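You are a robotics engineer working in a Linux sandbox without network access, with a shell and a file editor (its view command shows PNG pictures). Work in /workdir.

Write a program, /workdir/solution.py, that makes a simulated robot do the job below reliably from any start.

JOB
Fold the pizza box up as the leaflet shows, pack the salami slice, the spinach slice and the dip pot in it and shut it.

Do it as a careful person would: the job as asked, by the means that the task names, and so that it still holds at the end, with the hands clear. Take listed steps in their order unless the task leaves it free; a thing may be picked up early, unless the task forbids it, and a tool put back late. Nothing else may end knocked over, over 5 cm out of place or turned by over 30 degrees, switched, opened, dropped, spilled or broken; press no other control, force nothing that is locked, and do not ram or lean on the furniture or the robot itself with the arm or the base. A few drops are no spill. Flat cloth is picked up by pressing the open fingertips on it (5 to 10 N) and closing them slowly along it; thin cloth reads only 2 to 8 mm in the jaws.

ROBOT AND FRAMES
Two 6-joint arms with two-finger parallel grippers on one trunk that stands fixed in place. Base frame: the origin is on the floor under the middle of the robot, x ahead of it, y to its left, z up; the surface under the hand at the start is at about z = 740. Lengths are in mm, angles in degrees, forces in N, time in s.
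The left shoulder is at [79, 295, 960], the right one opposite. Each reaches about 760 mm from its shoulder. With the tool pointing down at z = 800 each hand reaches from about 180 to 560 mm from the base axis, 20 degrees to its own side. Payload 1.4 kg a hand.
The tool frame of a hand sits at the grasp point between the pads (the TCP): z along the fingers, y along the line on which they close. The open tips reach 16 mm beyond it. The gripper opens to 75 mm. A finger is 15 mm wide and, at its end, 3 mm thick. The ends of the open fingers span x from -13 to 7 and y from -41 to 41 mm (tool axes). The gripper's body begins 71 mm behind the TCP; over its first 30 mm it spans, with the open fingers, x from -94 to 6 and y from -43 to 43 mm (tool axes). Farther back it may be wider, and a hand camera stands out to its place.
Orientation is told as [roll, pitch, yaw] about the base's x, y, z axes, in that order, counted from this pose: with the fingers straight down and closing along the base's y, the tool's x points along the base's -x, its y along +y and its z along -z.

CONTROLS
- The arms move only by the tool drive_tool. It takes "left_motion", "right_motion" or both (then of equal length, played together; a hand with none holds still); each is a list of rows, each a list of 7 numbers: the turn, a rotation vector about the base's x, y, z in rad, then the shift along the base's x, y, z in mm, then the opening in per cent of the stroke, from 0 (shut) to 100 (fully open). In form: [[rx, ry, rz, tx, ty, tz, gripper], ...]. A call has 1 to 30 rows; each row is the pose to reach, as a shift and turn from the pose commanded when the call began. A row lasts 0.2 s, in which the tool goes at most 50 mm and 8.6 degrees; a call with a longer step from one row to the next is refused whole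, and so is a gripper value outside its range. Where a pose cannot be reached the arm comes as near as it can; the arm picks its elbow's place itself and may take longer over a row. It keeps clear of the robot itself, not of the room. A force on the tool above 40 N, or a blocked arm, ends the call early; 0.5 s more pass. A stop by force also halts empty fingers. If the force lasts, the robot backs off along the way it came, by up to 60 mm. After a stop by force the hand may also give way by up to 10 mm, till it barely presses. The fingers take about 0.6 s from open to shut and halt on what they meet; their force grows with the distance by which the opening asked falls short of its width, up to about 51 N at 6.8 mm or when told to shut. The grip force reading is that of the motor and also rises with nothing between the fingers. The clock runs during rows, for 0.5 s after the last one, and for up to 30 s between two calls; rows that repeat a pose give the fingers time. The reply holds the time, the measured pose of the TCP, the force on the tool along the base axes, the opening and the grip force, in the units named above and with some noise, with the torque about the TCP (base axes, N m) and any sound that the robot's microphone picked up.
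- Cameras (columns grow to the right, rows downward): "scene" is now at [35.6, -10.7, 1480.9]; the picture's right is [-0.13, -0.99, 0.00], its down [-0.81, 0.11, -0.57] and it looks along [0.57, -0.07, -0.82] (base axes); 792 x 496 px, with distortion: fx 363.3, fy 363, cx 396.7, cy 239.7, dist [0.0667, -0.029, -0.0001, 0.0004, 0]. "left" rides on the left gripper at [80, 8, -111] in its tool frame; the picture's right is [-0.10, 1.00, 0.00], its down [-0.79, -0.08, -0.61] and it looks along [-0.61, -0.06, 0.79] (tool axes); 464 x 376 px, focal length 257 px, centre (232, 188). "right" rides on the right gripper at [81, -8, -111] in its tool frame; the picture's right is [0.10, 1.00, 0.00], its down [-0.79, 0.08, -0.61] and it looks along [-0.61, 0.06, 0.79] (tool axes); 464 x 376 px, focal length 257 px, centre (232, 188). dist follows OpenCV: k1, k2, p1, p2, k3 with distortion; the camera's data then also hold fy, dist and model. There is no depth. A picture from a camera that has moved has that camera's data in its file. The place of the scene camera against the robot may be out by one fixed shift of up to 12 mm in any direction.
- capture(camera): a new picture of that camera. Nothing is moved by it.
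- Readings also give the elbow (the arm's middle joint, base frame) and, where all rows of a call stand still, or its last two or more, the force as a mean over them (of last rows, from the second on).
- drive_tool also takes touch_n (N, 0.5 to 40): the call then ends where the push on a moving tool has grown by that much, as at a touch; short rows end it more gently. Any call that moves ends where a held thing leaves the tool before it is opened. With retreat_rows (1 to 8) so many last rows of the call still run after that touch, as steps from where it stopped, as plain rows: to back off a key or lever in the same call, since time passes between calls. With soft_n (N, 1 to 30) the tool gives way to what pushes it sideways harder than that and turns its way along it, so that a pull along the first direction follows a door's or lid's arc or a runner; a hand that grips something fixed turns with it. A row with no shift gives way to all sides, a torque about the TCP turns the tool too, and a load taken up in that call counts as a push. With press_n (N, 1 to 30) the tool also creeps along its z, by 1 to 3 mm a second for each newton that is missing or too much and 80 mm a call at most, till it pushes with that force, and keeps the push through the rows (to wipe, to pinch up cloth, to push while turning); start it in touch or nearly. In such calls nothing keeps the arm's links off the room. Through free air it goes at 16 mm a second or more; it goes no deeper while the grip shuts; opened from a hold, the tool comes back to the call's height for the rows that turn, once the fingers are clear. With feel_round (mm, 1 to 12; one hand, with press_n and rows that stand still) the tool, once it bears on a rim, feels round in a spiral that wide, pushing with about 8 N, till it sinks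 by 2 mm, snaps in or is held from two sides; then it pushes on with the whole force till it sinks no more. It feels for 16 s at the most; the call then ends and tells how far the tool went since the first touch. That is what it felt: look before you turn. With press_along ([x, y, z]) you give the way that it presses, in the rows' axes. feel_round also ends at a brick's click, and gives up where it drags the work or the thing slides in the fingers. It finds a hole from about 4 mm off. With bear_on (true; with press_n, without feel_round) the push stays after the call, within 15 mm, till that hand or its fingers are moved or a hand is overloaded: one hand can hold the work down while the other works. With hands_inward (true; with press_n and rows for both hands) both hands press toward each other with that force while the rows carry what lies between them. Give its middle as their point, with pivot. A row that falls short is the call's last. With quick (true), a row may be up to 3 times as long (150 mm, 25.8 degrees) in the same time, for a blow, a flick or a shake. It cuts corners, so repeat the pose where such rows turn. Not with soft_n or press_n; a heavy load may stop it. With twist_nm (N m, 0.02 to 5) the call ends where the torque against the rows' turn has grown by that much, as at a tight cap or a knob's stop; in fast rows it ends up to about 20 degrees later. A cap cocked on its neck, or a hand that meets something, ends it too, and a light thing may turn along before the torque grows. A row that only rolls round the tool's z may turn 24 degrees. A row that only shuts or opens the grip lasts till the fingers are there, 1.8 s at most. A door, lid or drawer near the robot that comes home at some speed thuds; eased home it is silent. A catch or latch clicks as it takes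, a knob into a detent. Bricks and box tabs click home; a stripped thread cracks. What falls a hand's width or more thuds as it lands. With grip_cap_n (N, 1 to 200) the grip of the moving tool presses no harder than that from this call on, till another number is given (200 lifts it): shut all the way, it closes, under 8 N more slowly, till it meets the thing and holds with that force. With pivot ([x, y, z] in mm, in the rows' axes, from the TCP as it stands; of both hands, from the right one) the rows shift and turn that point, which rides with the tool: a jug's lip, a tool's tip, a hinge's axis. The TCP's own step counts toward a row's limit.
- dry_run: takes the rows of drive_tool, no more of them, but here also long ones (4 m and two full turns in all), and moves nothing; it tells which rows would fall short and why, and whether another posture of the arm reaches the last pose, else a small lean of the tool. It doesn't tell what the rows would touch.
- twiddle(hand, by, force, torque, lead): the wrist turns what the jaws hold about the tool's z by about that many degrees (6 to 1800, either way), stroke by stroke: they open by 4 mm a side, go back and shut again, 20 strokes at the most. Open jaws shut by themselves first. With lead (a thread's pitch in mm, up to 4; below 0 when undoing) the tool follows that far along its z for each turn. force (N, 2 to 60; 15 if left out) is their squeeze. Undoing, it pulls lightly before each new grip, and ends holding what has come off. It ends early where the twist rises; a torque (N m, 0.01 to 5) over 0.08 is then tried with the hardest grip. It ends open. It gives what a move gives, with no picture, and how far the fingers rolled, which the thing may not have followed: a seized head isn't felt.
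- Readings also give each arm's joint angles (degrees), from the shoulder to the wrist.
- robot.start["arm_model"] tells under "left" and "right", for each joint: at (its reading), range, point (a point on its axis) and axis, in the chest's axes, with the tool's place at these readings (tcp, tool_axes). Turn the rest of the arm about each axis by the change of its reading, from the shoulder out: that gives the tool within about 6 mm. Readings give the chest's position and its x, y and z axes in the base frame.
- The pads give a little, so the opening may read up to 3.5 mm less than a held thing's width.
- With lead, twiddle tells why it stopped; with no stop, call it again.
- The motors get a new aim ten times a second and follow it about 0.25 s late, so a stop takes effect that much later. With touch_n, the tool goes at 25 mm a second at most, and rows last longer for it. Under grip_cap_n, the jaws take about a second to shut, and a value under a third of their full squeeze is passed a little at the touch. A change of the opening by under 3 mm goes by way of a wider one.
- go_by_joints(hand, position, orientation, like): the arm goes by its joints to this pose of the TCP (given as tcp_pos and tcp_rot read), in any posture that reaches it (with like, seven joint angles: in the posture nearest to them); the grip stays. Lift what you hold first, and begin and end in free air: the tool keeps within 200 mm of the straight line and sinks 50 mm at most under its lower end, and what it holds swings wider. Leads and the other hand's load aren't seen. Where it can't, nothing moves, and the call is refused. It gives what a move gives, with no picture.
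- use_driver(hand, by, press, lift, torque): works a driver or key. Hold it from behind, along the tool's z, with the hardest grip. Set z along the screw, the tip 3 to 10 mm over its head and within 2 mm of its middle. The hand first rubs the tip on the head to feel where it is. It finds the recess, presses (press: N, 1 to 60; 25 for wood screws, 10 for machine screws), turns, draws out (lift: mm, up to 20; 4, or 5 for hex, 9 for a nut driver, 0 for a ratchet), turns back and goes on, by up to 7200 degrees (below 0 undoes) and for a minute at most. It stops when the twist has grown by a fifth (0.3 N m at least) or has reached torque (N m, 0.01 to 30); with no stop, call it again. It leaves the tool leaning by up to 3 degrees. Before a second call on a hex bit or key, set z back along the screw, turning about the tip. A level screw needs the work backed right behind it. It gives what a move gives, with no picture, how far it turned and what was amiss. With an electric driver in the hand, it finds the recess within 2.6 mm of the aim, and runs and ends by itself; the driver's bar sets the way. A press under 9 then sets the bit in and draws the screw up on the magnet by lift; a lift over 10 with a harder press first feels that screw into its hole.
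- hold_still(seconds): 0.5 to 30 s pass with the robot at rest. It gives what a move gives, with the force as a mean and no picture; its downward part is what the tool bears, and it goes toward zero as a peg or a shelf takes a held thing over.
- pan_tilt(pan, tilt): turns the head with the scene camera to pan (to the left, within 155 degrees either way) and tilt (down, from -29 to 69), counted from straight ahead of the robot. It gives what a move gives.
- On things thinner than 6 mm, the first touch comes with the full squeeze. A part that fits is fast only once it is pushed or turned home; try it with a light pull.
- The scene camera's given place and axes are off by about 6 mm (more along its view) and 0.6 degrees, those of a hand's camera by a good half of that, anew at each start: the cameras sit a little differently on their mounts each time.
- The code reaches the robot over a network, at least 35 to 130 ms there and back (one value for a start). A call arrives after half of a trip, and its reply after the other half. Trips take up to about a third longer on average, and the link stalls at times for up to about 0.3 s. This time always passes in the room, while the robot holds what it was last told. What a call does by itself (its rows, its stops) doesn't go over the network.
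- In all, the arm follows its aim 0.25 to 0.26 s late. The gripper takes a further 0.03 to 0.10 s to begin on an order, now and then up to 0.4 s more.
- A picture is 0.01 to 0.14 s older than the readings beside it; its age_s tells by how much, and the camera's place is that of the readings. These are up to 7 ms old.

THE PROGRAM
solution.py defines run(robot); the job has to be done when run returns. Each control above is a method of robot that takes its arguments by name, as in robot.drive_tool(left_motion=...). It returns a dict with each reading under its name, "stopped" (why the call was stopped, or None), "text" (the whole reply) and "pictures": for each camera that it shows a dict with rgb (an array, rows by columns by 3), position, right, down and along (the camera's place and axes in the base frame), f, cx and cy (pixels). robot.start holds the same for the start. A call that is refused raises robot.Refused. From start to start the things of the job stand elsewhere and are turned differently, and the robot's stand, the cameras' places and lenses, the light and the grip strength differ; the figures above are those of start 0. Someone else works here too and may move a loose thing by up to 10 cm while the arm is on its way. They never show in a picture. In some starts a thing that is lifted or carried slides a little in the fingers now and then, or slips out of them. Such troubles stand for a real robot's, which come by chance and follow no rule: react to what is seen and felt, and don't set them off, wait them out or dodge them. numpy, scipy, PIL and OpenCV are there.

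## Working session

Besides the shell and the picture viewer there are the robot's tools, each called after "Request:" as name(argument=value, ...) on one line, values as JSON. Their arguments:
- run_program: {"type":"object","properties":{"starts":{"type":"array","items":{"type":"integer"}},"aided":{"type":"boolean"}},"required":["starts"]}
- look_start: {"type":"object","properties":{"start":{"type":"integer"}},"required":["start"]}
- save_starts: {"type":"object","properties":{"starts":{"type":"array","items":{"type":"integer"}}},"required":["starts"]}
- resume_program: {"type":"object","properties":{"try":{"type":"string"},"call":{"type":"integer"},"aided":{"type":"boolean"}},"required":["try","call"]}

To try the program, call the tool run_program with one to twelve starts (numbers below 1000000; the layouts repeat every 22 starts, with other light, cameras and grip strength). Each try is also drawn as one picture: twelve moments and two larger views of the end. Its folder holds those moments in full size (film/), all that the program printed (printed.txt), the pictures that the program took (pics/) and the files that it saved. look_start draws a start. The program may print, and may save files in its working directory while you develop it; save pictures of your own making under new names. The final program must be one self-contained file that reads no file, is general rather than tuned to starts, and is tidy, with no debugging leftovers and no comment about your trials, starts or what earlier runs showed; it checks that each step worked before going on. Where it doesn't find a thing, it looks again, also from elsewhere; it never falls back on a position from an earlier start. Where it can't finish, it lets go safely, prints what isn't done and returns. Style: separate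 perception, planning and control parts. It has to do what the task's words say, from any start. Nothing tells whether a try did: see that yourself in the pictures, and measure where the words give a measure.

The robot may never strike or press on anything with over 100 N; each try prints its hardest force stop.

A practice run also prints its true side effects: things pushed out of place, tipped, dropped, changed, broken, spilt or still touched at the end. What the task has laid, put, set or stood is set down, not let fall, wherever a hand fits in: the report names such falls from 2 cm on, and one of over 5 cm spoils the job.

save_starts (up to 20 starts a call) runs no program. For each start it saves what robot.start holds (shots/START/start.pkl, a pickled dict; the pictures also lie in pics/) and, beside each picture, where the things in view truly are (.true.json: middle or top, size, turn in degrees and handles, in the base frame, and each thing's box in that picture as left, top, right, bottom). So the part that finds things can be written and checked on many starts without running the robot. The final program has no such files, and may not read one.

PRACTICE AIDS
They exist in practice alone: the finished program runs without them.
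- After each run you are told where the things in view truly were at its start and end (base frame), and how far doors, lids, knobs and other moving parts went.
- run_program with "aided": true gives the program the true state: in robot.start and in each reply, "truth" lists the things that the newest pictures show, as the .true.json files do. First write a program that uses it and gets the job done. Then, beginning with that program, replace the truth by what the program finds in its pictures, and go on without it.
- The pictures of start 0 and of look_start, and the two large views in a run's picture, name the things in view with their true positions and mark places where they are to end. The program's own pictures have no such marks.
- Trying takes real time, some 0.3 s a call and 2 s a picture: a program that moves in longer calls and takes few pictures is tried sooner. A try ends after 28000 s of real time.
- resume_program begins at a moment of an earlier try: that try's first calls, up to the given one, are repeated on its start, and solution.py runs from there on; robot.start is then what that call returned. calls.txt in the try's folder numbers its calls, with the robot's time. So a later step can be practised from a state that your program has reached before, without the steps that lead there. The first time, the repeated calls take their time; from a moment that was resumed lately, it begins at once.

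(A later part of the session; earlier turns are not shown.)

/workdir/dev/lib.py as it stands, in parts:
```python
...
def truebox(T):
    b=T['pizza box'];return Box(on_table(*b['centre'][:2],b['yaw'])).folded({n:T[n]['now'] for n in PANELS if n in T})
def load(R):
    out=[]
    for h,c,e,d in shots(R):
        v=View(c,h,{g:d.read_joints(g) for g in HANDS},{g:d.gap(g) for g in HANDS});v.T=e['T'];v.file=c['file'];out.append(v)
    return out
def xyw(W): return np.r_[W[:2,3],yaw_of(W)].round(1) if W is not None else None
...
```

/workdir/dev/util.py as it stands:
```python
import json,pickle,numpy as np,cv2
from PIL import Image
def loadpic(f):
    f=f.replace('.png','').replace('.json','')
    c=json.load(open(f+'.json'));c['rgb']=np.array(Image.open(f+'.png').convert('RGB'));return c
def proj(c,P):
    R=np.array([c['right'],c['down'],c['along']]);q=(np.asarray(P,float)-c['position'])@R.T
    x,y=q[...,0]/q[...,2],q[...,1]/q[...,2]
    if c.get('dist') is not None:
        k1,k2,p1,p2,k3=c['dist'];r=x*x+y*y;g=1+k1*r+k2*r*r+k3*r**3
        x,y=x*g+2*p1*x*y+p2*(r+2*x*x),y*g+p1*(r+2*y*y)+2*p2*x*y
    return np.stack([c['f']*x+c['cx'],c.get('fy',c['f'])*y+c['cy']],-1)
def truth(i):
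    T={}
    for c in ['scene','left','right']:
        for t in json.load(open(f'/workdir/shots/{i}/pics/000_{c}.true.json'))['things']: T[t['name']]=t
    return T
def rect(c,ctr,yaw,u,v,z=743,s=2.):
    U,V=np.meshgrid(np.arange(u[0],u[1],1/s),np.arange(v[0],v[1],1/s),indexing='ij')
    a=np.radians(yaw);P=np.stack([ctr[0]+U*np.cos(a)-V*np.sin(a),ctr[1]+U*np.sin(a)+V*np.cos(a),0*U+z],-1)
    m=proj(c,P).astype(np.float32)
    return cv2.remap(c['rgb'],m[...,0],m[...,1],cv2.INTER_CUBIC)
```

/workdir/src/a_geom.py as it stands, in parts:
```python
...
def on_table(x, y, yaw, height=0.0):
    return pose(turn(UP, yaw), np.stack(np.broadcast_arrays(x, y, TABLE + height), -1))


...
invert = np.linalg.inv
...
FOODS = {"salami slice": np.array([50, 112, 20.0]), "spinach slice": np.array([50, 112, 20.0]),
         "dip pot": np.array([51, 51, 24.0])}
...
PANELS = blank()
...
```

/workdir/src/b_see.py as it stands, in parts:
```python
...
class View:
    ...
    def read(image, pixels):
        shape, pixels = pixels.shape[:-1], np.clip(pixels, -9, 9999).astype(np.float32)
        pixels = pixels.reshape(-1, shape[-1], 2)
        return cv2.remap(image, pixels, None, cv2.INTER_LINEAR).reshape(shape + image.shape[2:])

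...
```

Request:
run_program(starts=[124,126,127,128,129,131,112,116,117,120,122,123], aided=true)

```text
start 124: the program ran to its end; ended at 2617 s after 1010 calls; force stops 1, the hardest at 40 N; side effects: none; picture: runs/098_start124/film.png
truly, at the start (base frame, mm): pizza box middle [397.0, 80.0, 741.0], turned 58.0 degrees; salami slice middle [682.0, -104.0, 760.0], turned -2.0 degrees; pizza box inside top [395.0, 81.0, 743.0], turned 58.0 degrees; spinach slice middle [690.0, -14.0, 760.0], turned -8.0 degrees; dip pot middle [693.0, 74.0, 762.0], turned 5.0 degrees; pizza box back wall middle [294.0, 144.0, 741.0], turned to -0.0 degrees (shut 90.0, open 0.0); pizza box left side middle [336.0, -19.0, 741.0], turned to 0.0 degrees (shut 90.0, open 0.0); pizza box lid middle [195.0, 204.0, 741.0], turned to 0.0 degrees (shut 90.0, open 0.0); pizza box right back ear middle [355.0, 242.0, 741.0], turned to 0.0 degrees (shut 90.0, open 0.0); pizza box left front ear middle [441.0, -83.0, 741.0], turned to -0.0 degrees (shut 90.0, open 0.0); pizza box right lid wing middle [247.0, 297.0, 741.0], turned to 0.0 degrees (shut 90.0, open 0.0); pizza box left back ear middle [233.0, 44.0, 741.0], turned to 0.0 degrees (shut 90.0, open 0.0); pizza box left lid wing middle [136.0, 115.0, 741.0], turned to 0.0 degrees (shut 90.0, open 0.0); pizza box right side middle [458.0, 179.0, 741.0], turned to 0.0 degrees (shut 90.0, open 0.0); pizza box front wall middle [500.0, 17.0, 741.0], turned to -0.0 degrees (shut 90.0, open 0.0); pizza box wall top middle [524.0, 2.0, 741.0], turned to -0.0 degrees (shut 90.0, open 0.0)
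truly, at the end (base frame, mm): pizza box inside top [451.0, 97.0, 743.0], turned 11.0 degrees
truly, parts that move: pizza box back wall turns from 90 (shut) to 0 (open) degrees: -0 at the start, -0.9 to 90.5 on the way, 87.5 at the end; pizza box left side turns from 90 (shut) to 0 (open) degrees: 0 at the start, 0 to 141.1 on the way, 89.5 at the end; pizza box lid turns from 90 (shut) to 0 (open) degrees: 0 at the start, -0.1 to 93.9 on the way, 93.9 at the end; pizza box right back ear turns from 90 (shut) to 0 (open) degrees: 0 at the start, -13.2 to 137.3 on the way, 89.4 at the end; pizza box left front ear turns from 90 (shut) to 0 (open) degrees: -0 at the start, -10.5 to 143.4 on the way, 89.6 at the end; pizza box right lid wing turns from 90 (shut) to 0 (open) degrees: 0 at the start, 0 to 164.1 on the way, 94.4 at the end; pizza box left back ear turns from 90 (shut) to 0 (open) degrees: 0 at the start, -10.8 to 146.9 on the way, 89.5 at the end; pizza box left lid wing turns from 90 (shut) to 0 (open) degrees: 0 at the start, 0 to 158.5 on the way, 88.8 at the end
The box is folded, packed and shut.

start 126: the program ran to its end; ended at 2187 s after 846 calls; force stops 0; side effects: none; picture: runs/098_start126/film.png
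truly, at the start (base frame, mm): pizza box middle [396.0, 28.0, 741.0], turned 29.0 degrees; salami slice middle [472.0, -278.0, 760.0], turned -94.0 degrees; pizza box inside top [395.0, 30.0, 743.0], turned 29.0 degrees; spinach slice middle [561.0, -289.0, 760.0], turned -100.0 degrees; dip pot middle [649.0, -295.0, 762.0], turned -87.0 degrees; pizza box left back ear middle [235.0, 77.0, 741.0], turned to 0.0 degrees (shut 90.0, open 0.0); pizza box left side middle [294.0, -28.0, 741.0], turned to 0.0 degrees (shut 90.0, open 0.0); pizza box back wall middle [336.0, 134.0, 741.0], turned to -0.0 degrees (shut 90.0, open 0.0); pizza box left front ear middle [354.0, -135.0, 741.0], turned to -0.0 degrees (shut 90.0, open 0.0); pizza box left lid wing middle [186.0, 187.0, 741.0], turned to 0.0 degrees (shut 90.0, open 0.0); pizza box lid middle [280.0, 235.0, 741.0], turned to 0.0 degrees (shut 90.0, open 0.0); pizza box inner wall middle [482.0, -126.0, 741.0], turned to -0.0 degrees (shut 90.0, open 0.0); pizza box front wall middle [455.0, -78.0, 741.0], turned to -0.0 degrees (shut 90.0, open 0.0); pizza box right back ear middle [438.0, 190.0, 741.0], turned to 0.0 degrees (shut 90.0, open 0.0); pizza box wall top middle [468.0, -102.0, 741.0], turned to -0.0 degrees (shut 90.0, open 0.0); pizza box right side middle [497.0, 85.0, 741.0], turned to 0.0 degrees (shut 90.0, open 0.0)
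truly, at the end (base frame, mm): pizza box middle [426.0, -9.0, 741.0], turned 16.0 degrees; salami slice middle [377.0, 4.0, 753.0], turned -73.0 degrees; pizza box inside top [426.0, -8.0, 743.0], turned 16.0 degrees; spinach slice middle [462.0, 27.0, 753.0], turned -75.0 degrees; dip pot middle [442.0, -58.0, 755.0], turned 27.0 degrees
truly, parts that move: pizza box left back ear turns from 90 (shut) to 0 (open) degrees: 0 at the start, -15.8 to 150.4 on the way, 89.4 at the end; pizza box left side turns from 90 (shut) to 0 (open) degrees: 0 at the start, 0 to 143.3 on the way, 89.5 at the end; pizza box back wall turns from 90 (shut) to 0 (open) degrees: -0 at the start, -0.3 to 90.5 on the way, 87.5 at the end; pizza box left front ear turns from 90 (shut) to 0 (open) degrees: -0 at the start, -15.2 to 143.6 on the way, 89.6 at the end; pizza box left lid wing turns from 90 (shut) to 0 (open) degrees: 0 at the start, 0 to 165.8 on the way, 92.3 at the end; pizza box lid turns from 90 (shut) to 0 (open) degrees: 0 at the start, -0.3 to 93.9 on the way, 93.9 at the end; pizza box inner wall turns from 90 (shut) to 0 (open) degrees: -0 at the start, -0 to 124.1 on the way, 101.7 at the end; pizza box front wall turns from 90 (shut) to 0 (open) degrees: -0 at the start, -0.4 to 90.5 on the way, 89.6 at the end
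The box is folded, packed and shut.

start 127: the program ran to its end; ended at 2341 s after 882 calls; force stops 0; side effects: none; picture: runs/098_start127/film.png
truly, at the start (base frame, mm): pizza box middle [423.0, 220.0, 741.0], turned 47.0 degrees; salami slice middle [692.0, 52.0, 760.0], turned 157.0 degrees; pizza box inside top [421.0, 222.0, 743.0], turned 47.0 degrees; spinach slice middle [653.0, -29.0, 760.0], turned 151.0 degrees; dip pot middle [618.0, -110.0, 762.0], turned 164.0 degrees; pizza box left side middle [344.0, 135.0, 741.0], turned to 0.0 degrees (shut 90.0, open 0.0); pizza box left back ear middle [255.0, 217.0, 741.0], turned to 0.0 degrees (shut 90.0, open 0.0); pizza box back wall middle [333.0, 303.0, 741.0], turned to -0.0 degrees (shut 90.0, open 0.0); pizza box left front ear middle [434.0, 52.0, 741.0], turned to -0.0 degrees (shut 90.0, open 0.0); pizza box front wall middle [512.0, 138.0, 741.0], turned to -0.0 degrees (shut 90.0, open 0.0); pizza box right side middle [501.0, 306.0, 741.0], turned to 0.0 degrees (shut 90.0, open 0.0); pizza box right back ear middle [413.0, 387.0, 741.0], turned to 0.0 degrees (shut 90.0, open 0.0); pizza box lid middle [248.0, 381.0, 741.0], turned to 0.0 degrees (shut 90.0, open 0.0); pizza box wall top middle [532.0, 119.0, 741.0], turned to -0.0 degrees (shut 90.0, open 0.0); pizza box inner wall middle [552.0, 101.0, 741.0], turned to 0.0 degrees (shut 90.0, open 0.0); pizza box right front ear middle [591.0, 222.0, 741.0], turned to -0.0 degrees (shut 90.0, open 0.0)
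truly, at the end (base frame, mm): pizza box wall top middle [399.0, 159.0, 791.0], turned to 77.1 degrees (shut 90.0, open 0.0); pizza box front wall middle [400.0, 162.0, 766.0], turned to 89.6 degrees (shut 90.0, open 0.0); pizza box inner wall middle [398.0, 155.0, 768.0], turned to 101.8 degrees (shut 90.0, open 0.0)
truly, parts that move: pizza box left side turns from 90 (shut) to 0 (open) degrees: 0 at the start, 0 to 141.2 on the way, 89.5 at the end; pizza box left back ear turns from 90 (shut) to 0 (open) degrees: 0 at the start, -11.1 to 148 on the way, 89.4 at the end; pizza box back wall turns from 90 (shut) to 0 (open) degrees: -0 at the start, -1.5 to 90.5 on the way, 87.5 at the end; pizza box left front ear turns from 90 (shut) to 0 (open) degrees: -0 at the start, -10.8 to 143.6 on the way, 89.6 at the end; pizza box front wall turns from 90 (shut) to 0 (open) degrees: -0 at the start, -0.4 to 90.6 on the way, 89.6 at the end; pizza box right side turns from 90 (shut) to 0 (open) degrees: 0 at the start, 0 to 142.1 on the way, 89.5 at the end; pizza box right back ear turns from 90 (shut) to 0 (open) degrees: 0 at the start, -12.8 to 137.1 on the way, 89.4 at the end; pizza box lid turns from 90 (shut) to 0 (open) degrees: 0 at the start, -0.6 to 93.9 on the way, 93.9 at the end
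The box is folded, packed and shut.

start 128: the program ran to its end; ended at 2640 s after 1006 calls; force stops 1, the hardest at 40 N; side effects: none; picture: runs/098_start128/film.png
truly, at the start (base frame, mm): pizza box middle [308.0, 70.0, 741.0], turned 48.0 degrees; salami slice middle [654.0, -290.0, 760.0], turned 38.0 degrees; pizza box inside top [307.0, 71.0, 743.0], turned 48.0 degrees; spinach slice middle [602.0, -216.0, 760.0], turned 32.0 degrees; dip pot middle [547.0, -148.0, 762.0], turned 45.0 degrees; pizza box left side middle [230.0, -16.0, 741.0], turned to 0.0 degrees (shut 90.0, open 0.0); pizza box back wall middle [218.0, 151.0, 741.0], turned to -0.0 degrees (shut 90.0, open 0.0); pizza box left front ear middle [321.0, -99.0, 741.0], turned to -0.0 degrees (shut 90.0, open 0.0); pizza box right side middle [386.0, 156.0, 741.0], turned to 0.0 degrees (shut 90.0, open 0.0); pizza box front wall middle [398.0, -12.0, 741.0], turned to -0.0 degrees (shut 90.0, open 0.0); pizza box right back ear middle [297.0, 237.0, 741.0], turned to 0.0 degrees (shut 90.0, open 0.0); pizza box wall top middle [419.0, -31.0, 741.0], turned to -0.0 degrees (shut 90.0, open 0.0); pizza box inner wall middle [439.0, -49.0, 741.0], turned to 0.0 degrees (shut 90.0, open 0.0); pizza box right front ear middle [477.0, 73.0, 741.0], turned to -0.0 degrees (shut 90.0, open 0.0); pizza box lid middle [132.0, 229.0, 741.0], turned to 0.0 degrees (shut 90.0, open 0.0); pizza box right lid wing middle [201.0, 310.0, 741.0], turned to 0.0 degrees (shut 90.0, open 0.0)
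truly, at the end (base frame, mm): pizza box middle [395.0, 73.0, 741.0], turned 26.0 degrees; salami slice middle [423.0, 117.0, 753.0], turned 117.0 degrees; pizza box inside top [394.0, 75.0, 743.0], turned 26.0 degrees; spinach slice middle [346.0, 79.0, 753.0], turned 115.0 degrees; dip pot middle [419.0, 26.0, 755.0], turned 74.0 degrees; pizza box leaflet middle [479.0, 387.0, 873.0], turned -45.0 degrees; pizza box back wall middle [352.0, 161.0, 766.0], turned to 87.5 degrees (shut 90.0, open 0.0); pizza box left back ear middle [296.0, 129.0, 766.0], turned to 89.4 degrees (shut 90.0, open 0.0); pizza box right back ear middle [411.0, 185.0, 766.0], turned to 89.4 degrees (shut 90.0, open 0.0)
truly, parts that move: pizza box left side turns from 90 (shut) to 0 (open) degrees: 0 at the start, 0 to 139.5 on the way, 89.5 at the end; pizza box back wall turns from 90 (shut) to 0 (open) degrees: -0 at the start, -0.4 to 90.5 on the way, 87.5 at the end; pizza box left front ear turns from 90 (shut) to 0 (open) degrees: -0 at the start, -7 to 143.1 on the way, 89.6 at the end; pizza box right side turns from 90 (shut) to 0 (open) degrees: 0 at the start, 0 to 142 on the way, 89.5 at the end; pizza box front wall turns from 90 (shut) to 0 (open) degrees: -0 at the start, -0.2 to 90.6 on the way, 89.6 at the end; pizza box right back ear turns from 90 (shut) to 0 (open) degrees: 0 at the start, -12.7 to 150.2 on the way, 89.4 at the end; pizza box wall top turns from 90 (shut) to 0 (open) degrees: -0 at the start, -0.8 to 79.9 on the way, 77.2 at the end; pizza box inner wall turns from 90 (shut) to 0 (open) degrees: 0 at the start, -0.1 to 123.6 on the way, 101.8 at the end
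The box is folded, packed and shut.

start 129: the program ran to its end; ended at 2704 s after 1002 calls; force stops 0; side effects: none; picture: runs/098_start129/film.png
truly, at the start (base frame, mm): pizza box middle [356.0, 25.0, 741.0], turned 39.0 degrees; salami slice middle [658.0, -64.0, 760.0], turned 166.0 degrees; pizza box inside top [355.0, 26.0, 743.0], turned 39.0 degrees; spinach slice middle [631.0, -150.0, 760.0], turned 160.0 degrees; dip pot middle [610.0, -236.0, 762.0], turned 173.0 degrees; pizza box left front ear middle [343.0, -144.0, 741.0], turned to -0.0 degrees (shut 90.0, open 0.0); pizza box back wall middle [280.0, 119.0, 741.0], turned to -0.0 degrees (shut 90.0, open 0.0); pizza box left back ear middle [190.0, 45.0, 741.0], turned to 0.0 degrees (shut 90.0, open 0.0); pizza box left side middle [266.0, -48.0, 741.0], turned to 0.0 degrees (shut 90.0, open 0.0); pizza box wall top middle [450.0, -91.0, 741.0], turned to -0.0 degrees (shut 90.0, open 0.0); pizza box inner wall middle [467.0, -113.0, 741.0], turned to 0.0 degrees (shut 90.0, open 0.0); pizza box front wall middle [432.0, -70.0, 741.0], turned to -0.0 degrees (shut 90.0, open 0.0); pizza box lid middle [207.0, 209.0, 741.0], turned to 0.0 degrees (shut 90.0, open 0.0); pizza box left lid wing middle [122.0, 145.0, 741.0], turned to 0.0 degrees (shut 90.0, open 0.0); pizza box right back ear middle [370.0, 191.0, 741.0], turned to 0.0 degrees (shut 90.0, open 0.0); pizza box right side middle [446.0, 98.0, 741.0], turned to 0.0 degrees (shut 90.0, open 0.0)
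truly, at the end (base frame, mm): pizza box middle [426.0, -7.0, 741.0], turned 10.0 degrees; pizza box inside top [426.0, -6.0, 743.0], turned 10.0 degrees
truly, parts that move: pizza box left front ear turns from 90 (shut) to 0 (open) degrees: -0 at the start, -15.2 to 143.1 on the way, 89.6 at the end; pizza box back wall turns from 90 (shut) to 0 (open) degrees: -0 at the start, -1.4 to 90.5 on the way, 87.5 at the end; pizza box left back ear turns from 90 (shut) to 0 (open) degrees: 0 at the start, -15.6 to 147.6 on the way, 89.4 at the end; pizza box left side turns from 90 (shut) to 0 (open) degrees: 0 at the start, 0 to 143.3 on the way, 89.5 at the end; pizza box wall top turns from 90 (shut) to 0 (open) degrees: -0 at the start, -0.9 to 80.3 on the way, 75.5 at the end; pizza box inner wall turns from 90 (shut) to 0 (open) degrees: 0 at the start, -0.1 to 122 on the way, 103.4 at the end; pizza box front wall turns from 90 (shut) to 0 (open) degrees: -0 at the start, -0.2 to 90.6 on the way, 89.6 at the end; pizza box lid turns from 90 (shut) to 0 (open) degrees: 0 at the start, -0.2 to 93.9 on the way, 93.9 at the end
The box is folded, packed and shut.

start 131: the program ran to its end; ended at 2572 s after 950 calls; force stops 0; side effects: none; picture: runs/098_start131/film.png
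truly, at the start (base frame, mm): pizza box middle [349.0, 197.0, 741.0], turned 59.0 degrees; salami slice middle [548.0, 4.0, 760.0], turned -121.0 degrees; pizza box inside top [347.0, 198.0, 743.0], turned 59.0 degrees; spinach slice middle [623.0, -46.0, 760.0], turned -127.0 degrees; dip pot middle [699.0, -91.0, 762.0], turned -114.0 degrees; pizza box left side middle [289.0, 97.0, 741.0], turned to 0.0 degrees (shut 90.0, open 0.0); pizza box back wall middle [244.0, 259.0, 741.0], turned to -0.0 degrees (shut 90.0, open 0.0); pizza box left back ear middle [186.0, 159.0, 741.0], turned to 0.0 degrees (shut 90.0, open 0.0); pizza box front wall middle [453.0, 135.0, 741.0], turned to -0.0 degrees (shut 90.0, open 0.0); pizza box right side middle [408.0, 297.0, 741.0], turned to 0.0 degrees (shut 90.0, open 0.0); pizza box left front ear middle [395.0, 35.0, 741.0], turned to -0.0 degrees (shut 90.0, open 0.0); pizza box right back ear middle [304.0, 358.0, 741.0], turned to 0.0 degrees (shut 90.0, open 0.0); pizza box wall top middle [477.0, 121.0, 741.0], turned to -0.0 degrees (shut 90.0, open 0.0); pizza box lid middle [145.0, 318.0, 741.0], turned to 0.0 degrees (shut 90.0, open 0.0); pizza box left lid wing middle [88.0, 228.0, 741.0], turned to 0.0 degrees (shut 90.0, open 0.0); pizza box inner wall middle [501.0, 107.0, 741.0], turned to 0.0 degrees (shut 90.0, open 0.0)
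truly, at the end (base frame, mm): pizza box middle [428.0, 151.0, 741.0], turned 16.0 degrees; pizza box inside top [427.0, 153.0, 743.0], turned 16.0 degrees; pizza box back wall middle [401.0, 245.0, 766.0], turned to 87.5 degrees (shut 90.0, open 0.0); pizza box lid middle [426.0, 158.0, 788.0], turned to 93.9 degrees (shut 90.0, open 0.0); pizza box left lid wing middle [343.0, 131.0, 769.0], turned to 90.8 degrees (shut 90.0, open 0.0); pizza box left side middle [340.0, 126.0, 766.0], turned to 89.5 degrees (shut 90.0, open 0.0)
truly, parts that move: pizza box left side turns from 90 (shut) to 0 (open) degrees: 0 at the start, 0 to 140.4 on the way, 89.5 at the end; pizza box back wall turns from 90 (shut) to 0 (open) degrees: -0 at the start, -0.4 to 90.5 on the way, 87.5 at the end; pizza box left back ear turns from 90 (shut) to 0 (open) degrees: 0 at the start, -9.2 to 147.6 on the way, 89.4 at the end; pizza box front wall turns from 90 (shut) to 0 (open) degrees: -0 at the start, -0.4 to 90.6 on the way, 89.6 at the end; pizza box right side turns from 90 (shut) to 0 (open) degrees: 0 at the start, 0 to 142.5 on the way, 89.5 at the end; pizza box left front ear turns from 90 (shut) to 0 (open) degrees: -0 at the start, -9 to 143.7 on the way, 89.6 at the end; pizza box right back ear turns from 90 (shut) to 0 (open) degrees: 0 at the start, -13.8 to 136.9 on the way, 89.4 at the end; pizza box wall top turns from 90 (shut) to 0 (open) degrees: -0 at the start, -0.8 to 80 on the way, 77.2 at the end
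The box is folded, packed and shut.

start 112: the program ran to its end; ended at 2202 s after 857 calls; force stops 1, the hardest at 40 N; side effects: none; picture: runs/098_start112/film.png
truly, at the start (base frame, mm): pizza box middle [393.0, 113.0, 741.0], turned 47.0 degrees; salami slice middle [577.0, -106.0, 760.0], turned -117.0 degrees; pizza box inside top [391.0, 114.0, 743.0], turned 47.0 degrees; spinach slice middle [655.0, -151.0, 760.0], turned -123.0 degrees; dip pot middle [734.0, -191.0, 762.0], turned -110.0 degrees; pizza box back wall middle [304.0, 196.0, 741.0], turned to -0.0 degrees (shut 90.0, open 0.0); pizza box left back ear middle [225.0, 111.0, 741.0], turned to 0.0 degrees (shut 90.0, open 0.0); pizza box left side middle [313.0, 28.0, 741.0], turned to 0.0 degrees (shut 90.0, open 0.0); pizza box lid middle [220.0, 275.0, 741.0], turned to 0.0 degrees (shut 90.0, open 0.0); pizza box right back ear middle [384.0, 280.0, 741.0], turned to 0.0 degrees (shut 90.0, open 0.0); pizza box left lid wing middle [144.0, 200.0, 741.0], turned to 0.0 degrees (shut 90.0, open 0.0); pizza box left front ear middle [402.0, -56.0, 741.0], turned to -0.0 degrees (shut 90.0, open 0.0); pizza box right side middle [472.0, 197.0, 741.0], turned to 0.0 degrees (shut 90.0, open 0.0); pizza box front wall middle [481.0, 30.0, 741.0], turned to -0.0 degrees (shut 90.0, open 0.0); pizza box right lid wing middle [290.0, 355.0, 741.0], turned to 0.0 degrees (shut 90.0, open 0.0); pizza box wall top middle [501.0, 10.0, 741.0], turned to -0.0 degrees (shut 90.0, open 0.0)
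truly, at the end (base frame, mm): 
truly, parts that move: pizza box back wall turns from 90 (shut) to 0 (open) degrees: -0 at the start, -0.8 to 90.5 on the way, 87.5 at the end; pizza box left back ear turns from 90 (shut) to 0 (open) degrees: 0 at the start, -10.5 to 148.8 on the way, 89.4 at the end; pizza box left side turns from 90 (shut) to 0 (open) degrees: 0 at the start, 0 to 140.9 on the way, 89.5 at the end; pizza box lid turns from 90 (shut) to 0 (open) degrees: 0 at the start, -0.1 to 93.9 on the way, 93.9 at the end; pizza box right back ear turns from 90 (shut) to 0 (open) degrees: 0 at the start, -11.5 to 143.8 on the way, 89.4 at the end; pizza box left lid wing turns from 90 (shut) to 0 (open) degrees: 0 at the start, 0 to 162.6 on the way, 91.1 at the end; pizza box left front ear turns from 90 (shut) to 0 (open) degrees: -0 at the start, -10.2 to 143.5 on the way, 89.6 at the end; pizza box right side turns from 90 (shut) to 0 (open) degrees: 0 at the start, 0 to 141.4 on the way, 89.5 at the end
The box is folded, packed and shut.

start 116: the program ran to its end; ended at 2218 s after 876 calls; force stops 1, the hardest at 40 N; side effects: none; picture: runs/098_start116/film.png
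truly, at the start (base frame, mm): pizza box middle [380.0, 190.0, 741.0], turned 80.0 degrees; salami slice middle [590.0, -153.0, 760.0], turned -20.0 degrees; pizza box inside top [378.0, 190.0, 743.0], turned 80.0 degrees; spinach slice middle [626.0, -70.0, 760.0], turned -26.0 degrees; dip pot middle [657.0, 13.0, 762.0], turned -13.0 degrees; pizza box back wall middle [260.0, 212.0, 741.0], turned to -0.0 degrees (shut 90.0, open 0.0); pizza box left side middle [358.0, 76.0, 741.0], turned to 0.0 degrees (shut 90.0, open 0.0); pizza box right side middle [401.0, 304.0, 741.0], turned to 0.0 degrees (shut 90.0, open 0.0); pizza box left back ear middle [240.0, 98.0, 741.0], turned to 0.0 degrees (shut 90.0, open 0.0); pizza box front wall middle [499.0, 168.0, 741.0], turned to -0.0 degrees (shut 90.0, open 0.0); pizza box right back ear middle [282.0, 326.0, 741.0], turned to 0.0 degrees (shut 90.0, open 0.0); pizza box wall top middle [526.0, 163.0, 741.0], turned to -0.0 degrees (shut 90.0, open 0.0); pizza box left front ear middle [479.0, 54.0, 741.0], turned to -0.0 degrees (shut 90.0, open 0.0); pizza box right front ear middle [521.0, 282.0, 741.0], turned to -0.0 degrees (shut 90.0, open 0.0); pizza box inner wall middle [553.0, 158.0, 741.0], turned to 0.0 degrees (shut 90.0, open 0.0); pizza box leaflet middle [513.0, 470.0, 873.0], turned -40.0 degrees
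truly, at the end (base frame, mm): pizza box middle [432.0, 27.0, 741.0], turned 16.0 degrees; salami slice middle [384.0, 44.0, 753.0], turned 105.0 degrees; spinach slice middle [463.0, 68.0, 753.0], turned 106.0 degrees
truly, parts that move: pizza box back wall turns from 90 (shut) to 0 (open) degrees: -0 at the start, -1.2 to 90.5 on the way, 87.5 at the end; pizza box left side turns from 90 (shut) to 0 (open) degrees: 0 at the start, 0 to 140.5 on the way, 89.5 at the end; pizza box right side turns from 90 (shut) to 0 (open) degrees: 0 at the start, 0 to 142.8 on the way, 89.5 at the end; pizza box left back ear turns from 90 (shut) to 0 (open) degrees: 0 at the start, -9.4 to 146.6 on the way, 89.6 at the end; pizza box front wall turns from 90 (shut) to 0 (open) degrees: -0 at the start, -2.1 to 90.6 on the way, 89.6 at the end; pizza box right back ear turns from 90 (shut) to 0 (open) degrees: 0 at the start, -14.4 to 142 on the way, 89.4 at the end; pizza box wall top turns from 90 (shut) to 0 (open) degrees: -0 at the start, -4.1 to 79.8 on the way, 77.1 at the end; pizza box left front ear turns from 90 (shut) to 0 (open) degrees: -0 at the start, -9.1 to 143.4 on the way, 89.6 at the end
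The box is folded, packed and shut.

start 117: the program ran to its end; ended at 3740 s after 1363 calls; force stops 1, the hardest at 40 N; side effects: none; picture: runs/098_start117/film.png
truly, at the start (base frame, mm): pizza box middle [326.0, 204.0, 741.0], turned 47.0 degrees; salami slice middle [503.0, -44.0, 760.0], turned -115.0 degrees; pizza box inside top [325.0, 205.0, 743.0], turned 47.0 degrees; spinach slice middle [582.0, -86.0, 760.0], turned -121.0 degrees; dip pot middle [662.0, -124.0, 762.0], turned -108.0 degrees; pizza box left side middle [247.0, 118.0, 741.0], turned to 0.0 degrees (shut 90.0, open 0.0); pizza box left front ear middle [337.0, 35.0, 741.0], turned to -0.0 degrees (shut 90.0, open 0.0); pizza box front wall middle [415.0, 121.0, 741.0], turned to -0.0 degrees (shut 90.0, open 0.0); pizza box wall top middle [436.0, 102.0, 741.0], turned to -0.0 degrees (shut 90.0, open 0.0); pizza box back wall middle [237.0, 286.0, 741.0], turned to -0.0 degrees (shut 90.0, open 0.0); pizza box left back ear middle [159.0, 200.0, 741.0], turned to 0.0 degrees (shut 90.0, open 0.0); pizza box inner wall middle [456.0, 84.0, 741.0], turned to 0.0 degrees (shut 90.0, open 0.0); pizza box right side middle [405.0, 289.0, 741.0], turned to 0.0 degrees (shut 90.0, open 0.0); pizza box right front ear middle [495.0, 206.0, 741.0], turned to -0.0 degrees (shut 90.0, open 0.0); pizza box right back ear middle [316.0, 371.0, 741.0], turned to 0.0 degrees (shut 90.0, open 0.0); dark wooden board middle [580.0, -85.0, 745.0], turned -118.0 degrees
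truly, at the end (base frame, mm): pizza box middle [427.0, 154.0, 741.0], turned 17.0 degrees; pizza box inside top [427.0, 156.0, 743.0], turned 17.0 degrees; pizza box back wall middle [399.0, 248.0, 766.0], turned to 87.5 degrees (shut 90.0, open 0.0); pizza box lid middle [425.0, 161.0, 788.0], turned to 94.0 degrees (shut 90.0, open 0.0); pizza box left lid wing middle [344.0, 133.0, 769.0], turned to 93.9 degrees (shut 90.0, open 0.0)
truly, parts that move: pizza box left side turns from 90 (shut) to 0 (open) degrees: 0 at the start, 0 to 142.5 on the way, 89.5 at the end; pizza box left front ear turns from 90 (shut) to 0 (open) degrees: -0 at the start, -13.4 to 143.7 on the way, 89.6 at the end; pizza box front wall turns from 90 (shut) to 0 (open) degrees: -0 at the start, -0.2 to 90.8 on the way, 89.6 at the end; pizza box wall top turns from 90 (shut) to 0 (open) degrees: -0 at the start, -0.7 to 80.2 on the way, 78.3 at the end; pizza box back wall turns from 90 (shut) to 0 (open) degrees: -0 at the start, -1.3 to 90.8 on the way, 87.5 at the end; pizza box left back ear turns from 90 (shut) to 0 (open) degrees: 0 at the start, -13.7 to 146.5 on the way, 89.4 at the end; pizza box inner wall turns from 90 (shut) to 0 (open) degrees: 0 at the start, 0 to 121 on the way, 100.7 at the end; pizza box right side turns from 90 (shut) to 0 (open) degrees: 0 at the start, 0 to 141.8 on the way, 89.5 at the end
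The box is folded, packed and shut.

start 120: the program ran to its end; ended at 2591 s after 976 calls; force stops 1, the hardest at 40 N; side effects: none; picture: runs/098_start120/film.png
truly, at the start (base frame, mm): pizza box middle [363.0, 156.0, 741.0], turned 55.0 degrees; salami slice middle [501.0, -143.0, 760.0], turned -49.0 degrees; pizza box inside top [362.0, 157.0, 743.0], turned 55.0 degrees; spinach slice middle [572.0, -88.0, 760.0], turned -55.0 degrees; dip pot middle [638.0, -30.0, 762.0], turned -42.0 degrees; pizza box back wall middle [264.0, 226.0, 741.0], turned to -0.0 degrees (shut 90.0, open 0.0); pizza box right side middle [430.0, 251.0, 741.0], turned to 0.0 degrees (shut 90.0, open 0.0); pizza box right back ear middle [331.0, 321.0, 741.0], turned to 0.0 degrees (shut 90.0, open 0.0); pizza box left side middle [296.0, 61.0, 741.0], turned to 0.0 degrees (shut 90.0, open 0.0); pizza box left back ear middle [197.0, 131.0, 741.0], turned to 0.0 degrees (shut 90.0, open 0.0); pizza box front wall middle [462.0, 86.0, 741.0], turned to -0.0 degrees (shut 90.0, open 0.0); pizza box lid middle [169.0, 293.0, 741.0], turned to 0.0 degrees (shut 90.0, open 0.0); pizza box right lid wing middle [228.0, 382.0, 741.0], turned to 0.0 degrees (shut 90.0, open 0.0); pizza box right front ear middle [530.0, 180.0, 741.0], turned to -0.0 degrees (shut 90.0, open 0.0); pizza box wall top middle [485.0, 70.0, 741.0], turned to -0.0 degrees (shut 90.0, open 0.0); pizza box left front ear middle [396.0, -9.0, 741.0], turned to -0.0 degrees (shut 90.0, open 0.0)
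truly, at the end (base frame, mm): pizza box middle [396.0, 57.0, 741.0], turned 27.0 degrees; salami slice middle [345.0, 64.0, 753.0], turned -63.0 degrees; pizza box inside top [395.0, 58.0, 743.0], turned 27.0 degrees; spinach slice middle [421.0, 105.0, 753.0], turned -63.0 degrees; dip pot middle [428.0, 10.0, 755.0], turned -80.0 degrees
truly, parts that move: pizza box back wall turns from 90 (shut) to 0 (open) degrees: -0 at the start, -0.5 to 90.5 on the way, 87.5 at the end; pizza box right side turns from 90 (shut) to 0 (open) degrees: 0 at the start, 0 to 143.5 on the way, 89.5 at the end; pizza box right back ear turns from 90 (shut) to 0 (open) degrees: 0 at the start, -16.8 to 148.9 on the way, 89.7 at the end; pizza box left side turns from 90 (shut) to 0 (open) degrees: 0 at the start, 0 to 141.2 on the way, 89.5 at the end; pizza box left back ear turns from 90 (shut) to 0 (open) degrees: 0 at the start, -10.9 to 146.7 on the way, 89.4 at the end; pizza box front wall turns from 90 (shut) to 0 (open) degrees: -0 at the start, -0.4 to 90.6 on the way, 89.6 at the end; pizza box lid turns from 90 (shut) to 0 (open) degrees: 0 at the start, -0.3 to 93.9 on the way, 93.9 at the end; pizza box right lid wing turns from 90 (shut) to 0 (open) degrees: 0 at the start, 0 to 161.2 on the way, 90.1 at the end
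The box is folded, packed and shut.

start 122: the program ran to its end; ended at 2167 s after 846 calls; force stops 0; side effects: none; picture: runs/098_start122/film.png
truly, at the start (base frame, mm): pizza box middle [349.0, 164.0, 741.0], turned 65.0 degrees; salami slice middle [712.0, -8.0, 760.0], turned 137.0 degrees; pizza box inside top [348.0, 165.0, 743.0], turned 65.0 degrees; spinach slice middle [648.0, -70.0, 760.0], turned 131.0 degrees; dip pot middle [588.0, -135.0, 762.0], turned 144.0 degrees; pizza box right side middle [398.0, 270.0, 741.0], turned to 0.0 degrees (shut 90.0, open 0.0); pizza box front wall middle [459.0, 113.0, 741.0], turned to -0.0 degrees (shut 90.0, open 0.0); pizza box back wall middle [239.0, 215.0, 741.0], turned to -0.0 degrees (shut 90.0, open 0.0); pizza box left side middle [301.0, 59.0, 741.0], turned to 0.0 degrees (shut 90.0, open 0.0); pizza box wall top middle [485.0, 102.0, 741.0], turned to -0.0 degrees (shut 90.0, open 0.0); pizza box right front ear middle [509.0, 218.0, 741.0], turned to -0.0 degrees (shut 90.0, open 0.0); pizza box right back ear middle [288.0, 320.0, 741.0], turned to 0.0 degrees (shut 90.0, open 0.0); pizza box left front ear middle [412.0, 7.0, 741.0], turned to -0.0 degrees (shut 90.0, open 0.0); pizza box inner wall middle [510.0, 90.0, 741.0], turned to 0.0 degrees (shut 90.0, open 0.0); pizza box left back ear middle [191.0, 110.0, 741.0], turned to 0.0 degrees (shut 90.0, open 0.0); pizza box lid middle [134.0, 264.0, 741.0], turned to 0.0 degrees (shut 90.0, open 0.0)
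truly, at the end (base frame, mm): pizza box middle [392.0, 94.0, 741.0], turned 18.0 degrees; pizza box inside top [392.0, 95.0, 743.0], turned 18.0 degrees; pizza box back wall middle [362.0, 187.0, 766.0], turned to 87.5 degrees (shut 90.0, open 0.0)
truly, parts that move: pizza box right side turns from 90 (shut) to 0 (open) degrees: 0 at the start, 0 to 142.1 on the way, 89.5 at the end; pizza box front wall turns from 90 (shut) to 0 (open) degrees: -0 at the start, -0.4 to 90.6 on the way, 89.6 at the end; pizza box back wall turns from 90 (shut) to 0 (open) degrees: -0 at the start, -0.3 to 90.5 on the way, 87.5 at the end; pizza box left side turns from 90 (shut) to 0 (open) degrees: 0 at the start, 0 to 142.2 on the way, 89.5 at the end; pizza box wall top turns from 90 (shut) to 0 (open) degrees: -0 at the start, -1.5 to 79.9 on the way, 77 at the end; pizza box right front ear turns from 90 (shut) to 0 (open) degrees: -0 at the start, -12.6 to 143.1 on the way, 89.6 at the end; pizza box right back ear turns from 90 (shut) to 0 (open) degrees: 0 at the start, -12.9 to 142.6 on the way, 89.4 at the end; pizza box left front ear turns from 90 (shut) to 0 (open) degrees: -0 at the start, -12.9 to 144.1 on the way, 89.6 at the end
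The box is folded, packed and shut.

start 123: the program ran to its end; ended at 2404 s after 917 calls; force stops 0; side effects: none; picture: runs/098_start123/film.png
truly, at the start (base frame, mm): pizza box middle [392.0, 114.0, 741.0], turned 71.0 degrees; salami slice middle [686.0, 10.0, 760.0], turned 171.0 degrees; pizza box inside top [391.0, 115.0, 743.0], turned 71.0 degrees; spinach slice middle [668.0, -78.0, 760.0], turned 165.0 degrees; dip pot middle [654.0, -165.0, 762.0], turned 178.0 degrees; pizza box left side middle [355.0, 4.0, 741.0], turned to 0.0 degrees (shut 90.0, open 0.0); pizza box left front ear middle [471.0, -35.0, 741.0], turned to -0.0 degrees (shut 90.0, open 0.0); pizza box left back ear middle [240.0, 44.0, 741.0], turned to 0.0 degrees (shut 90.0, open 0.0); pizza box back wall middle [277.0, 154.0, 741.0], turned to -0.0 degrees (shut 90.0, open 0.0); pizza box right back ear middle [315.0, 263.0, 741.0], turned to 0.0 degrees (shut 90.0, open 0.0); pizza box lid middle [168.0, 191.0, 741.0], turned to -0.0 degrees (shut 90.0, open 0.0); pizza box right side middle [430.0, 224.0, 741.0], turned to 0.0 degrees (shut 90.0, open 0.0); pizza box right lid wing middle [199.0, 293.0, 741.0], turned to 0.0 degrees (shut 90.0, open 0.0); pizza box left lid wing middle [130.0, 91.0, 741.0], turned to 0.0 degrees (shut 90.0, open 0.0); pizza box front wall middle [507.0, 75.0, 741.0], turned to -0.0 degrees (shut 90.0, open 0.0); pizza box wall top middle [533.0, 66.0, 741.0], turned to -0.0 degrees (shut 90.0, open 0.0)
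truly, at the end (base frame, mm): pizza box inside top [393.0, 110.0, 743.0], turned 18.0 degrees; pizza box back wall middle [363.0, 201.0, 766.0], turned to 87.5 degrees (shut 90.0, open 0.0); pizza box lid middle [391.0, 115.0, 788.0], turned to 93.9 degrees (shut 90.0, open 0.0)
truly, parts that move: pizza box left side turns from 90 (shut) to 0 (open) degrees: 0 at the start, 0 to 142.3 on the way, 89.5 at the end; pizza box left front ear turns from 90 (shut) to 0 (open) degrees: -0 at the start, -13.1 to 143.3 on the way, 89.6 at the end; pizza box left back ear turns from 90 (shut) to 0 (open) degrees: 0 at the start, -13.4 to 147.6 on the way, 89.4 at the end; pizza box back wall turns from 90 (shut) to 0 (open) degrees: -0 at the start, -0.6 to 90.5 on the way, 87.5 at the end; pizza box right back ear turns from 90 (shut) to 0 (open) degrees: 0 at the start, -12.4 to 138.3 on the way, 90 at the end; pizza box lid turns from 90 (shut) to 0 (open) degrees: -0 at the start, -0.1 to 93.9 on the way, 93.9 at the end; pizza box right side turns from 90 (shut) to 0 (open) degrees: 0 at the start, 0 to 141.8 on the way, 89.5 at the end; pizza box right lid wing turns from 90 (shut) to 0 (open) degrees: 0 at the start, 0 to 161.1 on the way, 89.8 at the end
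The box is folded, packed and shut.
```

```bash
cd /workdir/dev; ./ov 98; cat > es.py <<'EOF'
exec(open('lib.py').read())
for R in sorted(glob.glob('/workdir/runs/%03d_start*'%int(sys.argv[1]))):
    L=pickle.load(open(R+'/log.pkl','rb'));T=L[-1]['T'];o=[R.split('start')[-1]]
    o+=['%s=%.0f'%(''.join(w[0] for w in n.split()),T[n]['now']) for n in PANELS if n in T and 'now' in T[n] and not n.endswith('tab')]
    for n in FOODS:
        k=max(i for i in range(1,len(L)) if L[i]['T'].get(n) is not L[i-1]['T'].get(n) and L[i]['T'].get('pizza box') is not L[i-1]['T'].get('pizza box'))
        t=L[k]['T'];B=truebox(t).where;p=invert(B)@on_table(*t[n]['centre'][:2],t[n]['yaw'])
        o+=['| %s %.0f,%.0f,%.0f z%.0f t%d'%(n[:3],*xyw(p),t[n]['centre'][2],t[n].get('tilt',0))]
    print(*o)
EOF
./py es.py 98; grep -h "PRINT\|TROUBLE" ../runs/098_*/log.txt | cut -c1-170 | sort | uniq -c | sort -rn
```

```text
112 ls:6@30 rs:5 iw:4 lfe:1 rfe:2 fw:1@345 lbe:1 rbe:2 lf:4 llw:5 rlw:5 l:1@675 pack0:2@711 pack1:1@742 pack2:2@765 pack3:4@813 P3
116 ls:5 rs:5 iw:5 lfe:1 rfe:2 fw:1@362 lbe:2 rbe:2 lf:5 llw:5 rlw:5 l:1@733 pack0:2@753 pack1:1@784 pack2:1@809 pack3:4@834 P2
117 ls:6@28 rs:5 iw:2 lfe:1 rfe:2 fw:6@299 lbe:1 rbe:3 lf:5 llw:5 rlw:7@966 l:3@1059 pack0:3@1162 pack1:1@1243 pack2:1@1269 pack3:4@1307 P5
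120 ls:6@28 rs:6@128 iw:4 lfe:1 rfe:2 fw:1@341 lbe:2 rbe:1 lf:7@482 llw:5 rlw:7@652 l:2@757 pack0:2@820 pack1:1@867 pack2:1@896 pack3:4@934 P2
122 ls:5 rs:5 iw:3 lfe:1 rfe:2 fw:1@308 lbe:2 rbe:1 lf:5 llw:5 rlw:6@557 l:1@640 pack0:2@670 pack1:1@702 pack2:2@742 pack3:4@802 P1
123 ls:5 rs:5 iw:4 lfe:1 rfe:2 fw:1@346 lbe:2 rbe:1 lf:4 llw:6@533 rlw:5 l:2@675 pack0:2@737 pack1:1@789 pack2:1@827 pack3:4@864 P1
124 ls:5 rs:7@129 iw:2 lfe:1 rfe:2 fw:1@345 lbe:2 rbe:2 lf:4 llw:7@570 rlw:8@679 l:3@787 pack0:2@841 pack1:1@874 pack2:1@910 pack3:4@950 P4
126 ls:5 rs:5 iw:2 lfe:2 rfe:1 fw:1@329 lbe:1 rbe:1 lf:4 llw:8@484 rlw:5 l:1@678 pack0:2@712 pack1:1@741 pack2:1@764 pack3:4@803 P2
127 ls:5 rs:5 iw:3 lfe:1 rfe:2 fw:1@293 lbe:2 rbe:2 lf:5 llw:6@550 rlw:5 l:1@701 pack0:2@736 pack1:1@763 pack2:1@802 pack3:4@828 P1
128 ls:5 rs:5 iw:2 lfe:1 rfe:2 fw:1@317 lbe:2 rbe:2 lf:6@489 llw:5 rlw:5 l:2@757 pack0:2@847 pack1:1@895 pack2:1@922 pack3:4@964 P2
129 ls:5 rs:6@129 iw:2 lfe:1 rfe:2 fw:1@315 lbe:2 rbe:8@418 lf:5 llw:5 rlw:5 l:3@799 pack0:2@870 pack1:1@909 pack2:1@935 pack3:4@958 P1
131 ls:5 rs:5 iw:4 lfe:1 rfe:2 fw:2@297 lbe:2 rbe:1 lf:4 llw:8@559 rlw:6@666 l:1@747 pack0:2@790 pack1:1@837 pack2:1@865 pack3:4@895 P1
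112 fw=90 wt=78 iw=101 bw=88 l=94 lf=86 rs=90 rfe=90 rbe=89 rlw=92 ls=90 lfe=90 lbe=89 llw=91 | sal -43,25,-90 z753 t0 | spi 44,32,-91 z753 t0 | dip 2,-57,160 z755 t0
116 fw=90 wt=77 iw=102 bw=88 l=94 lf=86 rs=90 rfe=90 rbe=89 rlw=96 ls=90 lfe=90 lbe=90 llw=88 | sal -42,30,89 z753 t0 | spi 41,31,90 z753 t0 | dip 2,-54,-110 z755 t0
117 fw=90 wt=78 iw=101 bw=88 l=94 lf=86 rs=90 rfe=90 rbe=90 rlw=89 ls=90 lfe=90 lbe=89 llw=94 | sal 44,32,-90 z753 t0 | spi -44,32,-91 z753 t0 | dip 2,-56,-133 z755 t0
120 fw=90 wt=77 iw=102 bw=88 l=94 lf=86 rs=90 rfe=90 rbe=90 rlw=90 ls=90 lfe=90 lbe=89 llw=96 | sal -42,29,-90 z753 t0 | spi 44,31,-90 z753 t0 | dip 7,-56,-107 z755 t0
122 fw=90 wt=77 iw=102 bw=88 l=94 lf=86 rs=90 rfe=90 rbe=89 rlw=88 ls=90 lfe=90 lbe=89 llw=94 | sal 44,29,-89 z753 t0 | spi -46,29,-90 z753 t0 | dip 3,-50,48 z755 t0
123 fw=90 wt=77 iw=102 bw=88 l=94 lf=86 rs=90 rfe=90 rbe=90 rlw=90 ls=90 lfe=90 lbe=89 llw=95 | sal 45,24,-90 z753 t0 | spi -40,25,-89 z753 t0 | dip 3,-52,72 z755 t0
124 fw=90 wt=78 iw=101 bw=88 l=94 lf=86 rs=90 rfe=90 rbe=89 rlw=94 ls=90 lfe=90 lbe=90 llw=89 | sal -42,27,89 z753 t0 | spi 43,27,91 z753 t0 | dip -3,-58,11 z755 t0
126 fw=90 wt=77 iw=102 bw=88 l=94 lf=86 rs=90 rfe=90 rbe=89 rlw=88 ls=90 lfe=90 lbe=89 llw=92 | sal -44,26,-89 z753 t0 | spi 44,25,-91 z753 t0 | dip 2,-52,11 z755 t0
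127 fw=90 wt=77 iw=102 bw=88 l=94 lf=86 rs=90 rfe=90 rbe=89 rlw=91 ls=90 lfe=90 lbe=89 llw=94 | sal 41,29,-90 z753 t0 | spi -45,26,-91 z753 t0 | dip 3,-54,73 z755 t0
128 fw=90 wt=77 iw=102 bw=88 l=94 lf=86 rs=90 rfe=90 rbe=89 rlw=96 ls=90 lfe=90 lbe=89 llw=96 | sal 44,27,91 z753 t0 | spi -41,27,89 z753 t0 | dip 1,-53,48 z755 t0
129 fw=90 wt=76 iw=103 bw=88 l=94 lf=86 rs=90 rfe=90 rbe=90 rlw=91 ls=90 lfe=90 lbe=89 llw=95 | sal 42,26,-90 z753 t0 | spi -43,28,-91 z753 t0 | dip -4,-57,-131 z755 t0
131 fw=90 wt=77 iw=102 bw=88 l=94 lf=86 rs=90 rfe=90 rbe=89 rlw=88 ls=90 lfe=90 lbe=89 llw=91 | sal 45,29,-90 z753 t0 | spi -43,34,-90 z753 t0 | dip -1,-43,-24 z755 t0
     12 PRINT The box is folded, packed and shut.
      2 PRINT Trying to fold the right side: a move ended early: stopped in row 2 (left hand): the force on the tool passed its limit at 40 N (the readings are from after the sto
      1 TROUBLE the food is not in the jaws
      1 TROUBLE the box is not where it was
      1 TROUBLE the box cannot be made out
      1 PRINT Trying to raise the lid: the box is not where it was.
      1 PRINT Trying to raise the lid: a move ended early: stopped in row 18 (left hand): the force on the tool passed its limit at 40 N (the readings are from after the stop); t
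      1 PRINT Trying to fold the right lid wing: a move ended early: stopped in row 22 (left hand): the arm was blocked (hand on something outside); the commanded pose is now the
      1 PRINT Trying to fold the right lid wing: a move ended early: stopped in row 10 (left hand): the arm was blocked (hand on something outside); the commanded pose is now the
      1 PRINT Trying to fold the right back ear: the box is not where it was.
      1 PRINT Trying to fold the lid flap: a move ended early: stopped in row 4 (left hand): the force on the tool passed its limit at 40 N (the readings are from after the stop)
      1 PRINT Trying to fold the left side: a move ended early: stopped in row 10 (left hand): the force on the tool passed its limit at 40 N (the readings are from after the sto
      1 PRINT Trying to fold the left lid wing: a move ended early: stopped in row 5 (left hand): the force on the tool passed its limit at 40 N (the readings are from after the 
```

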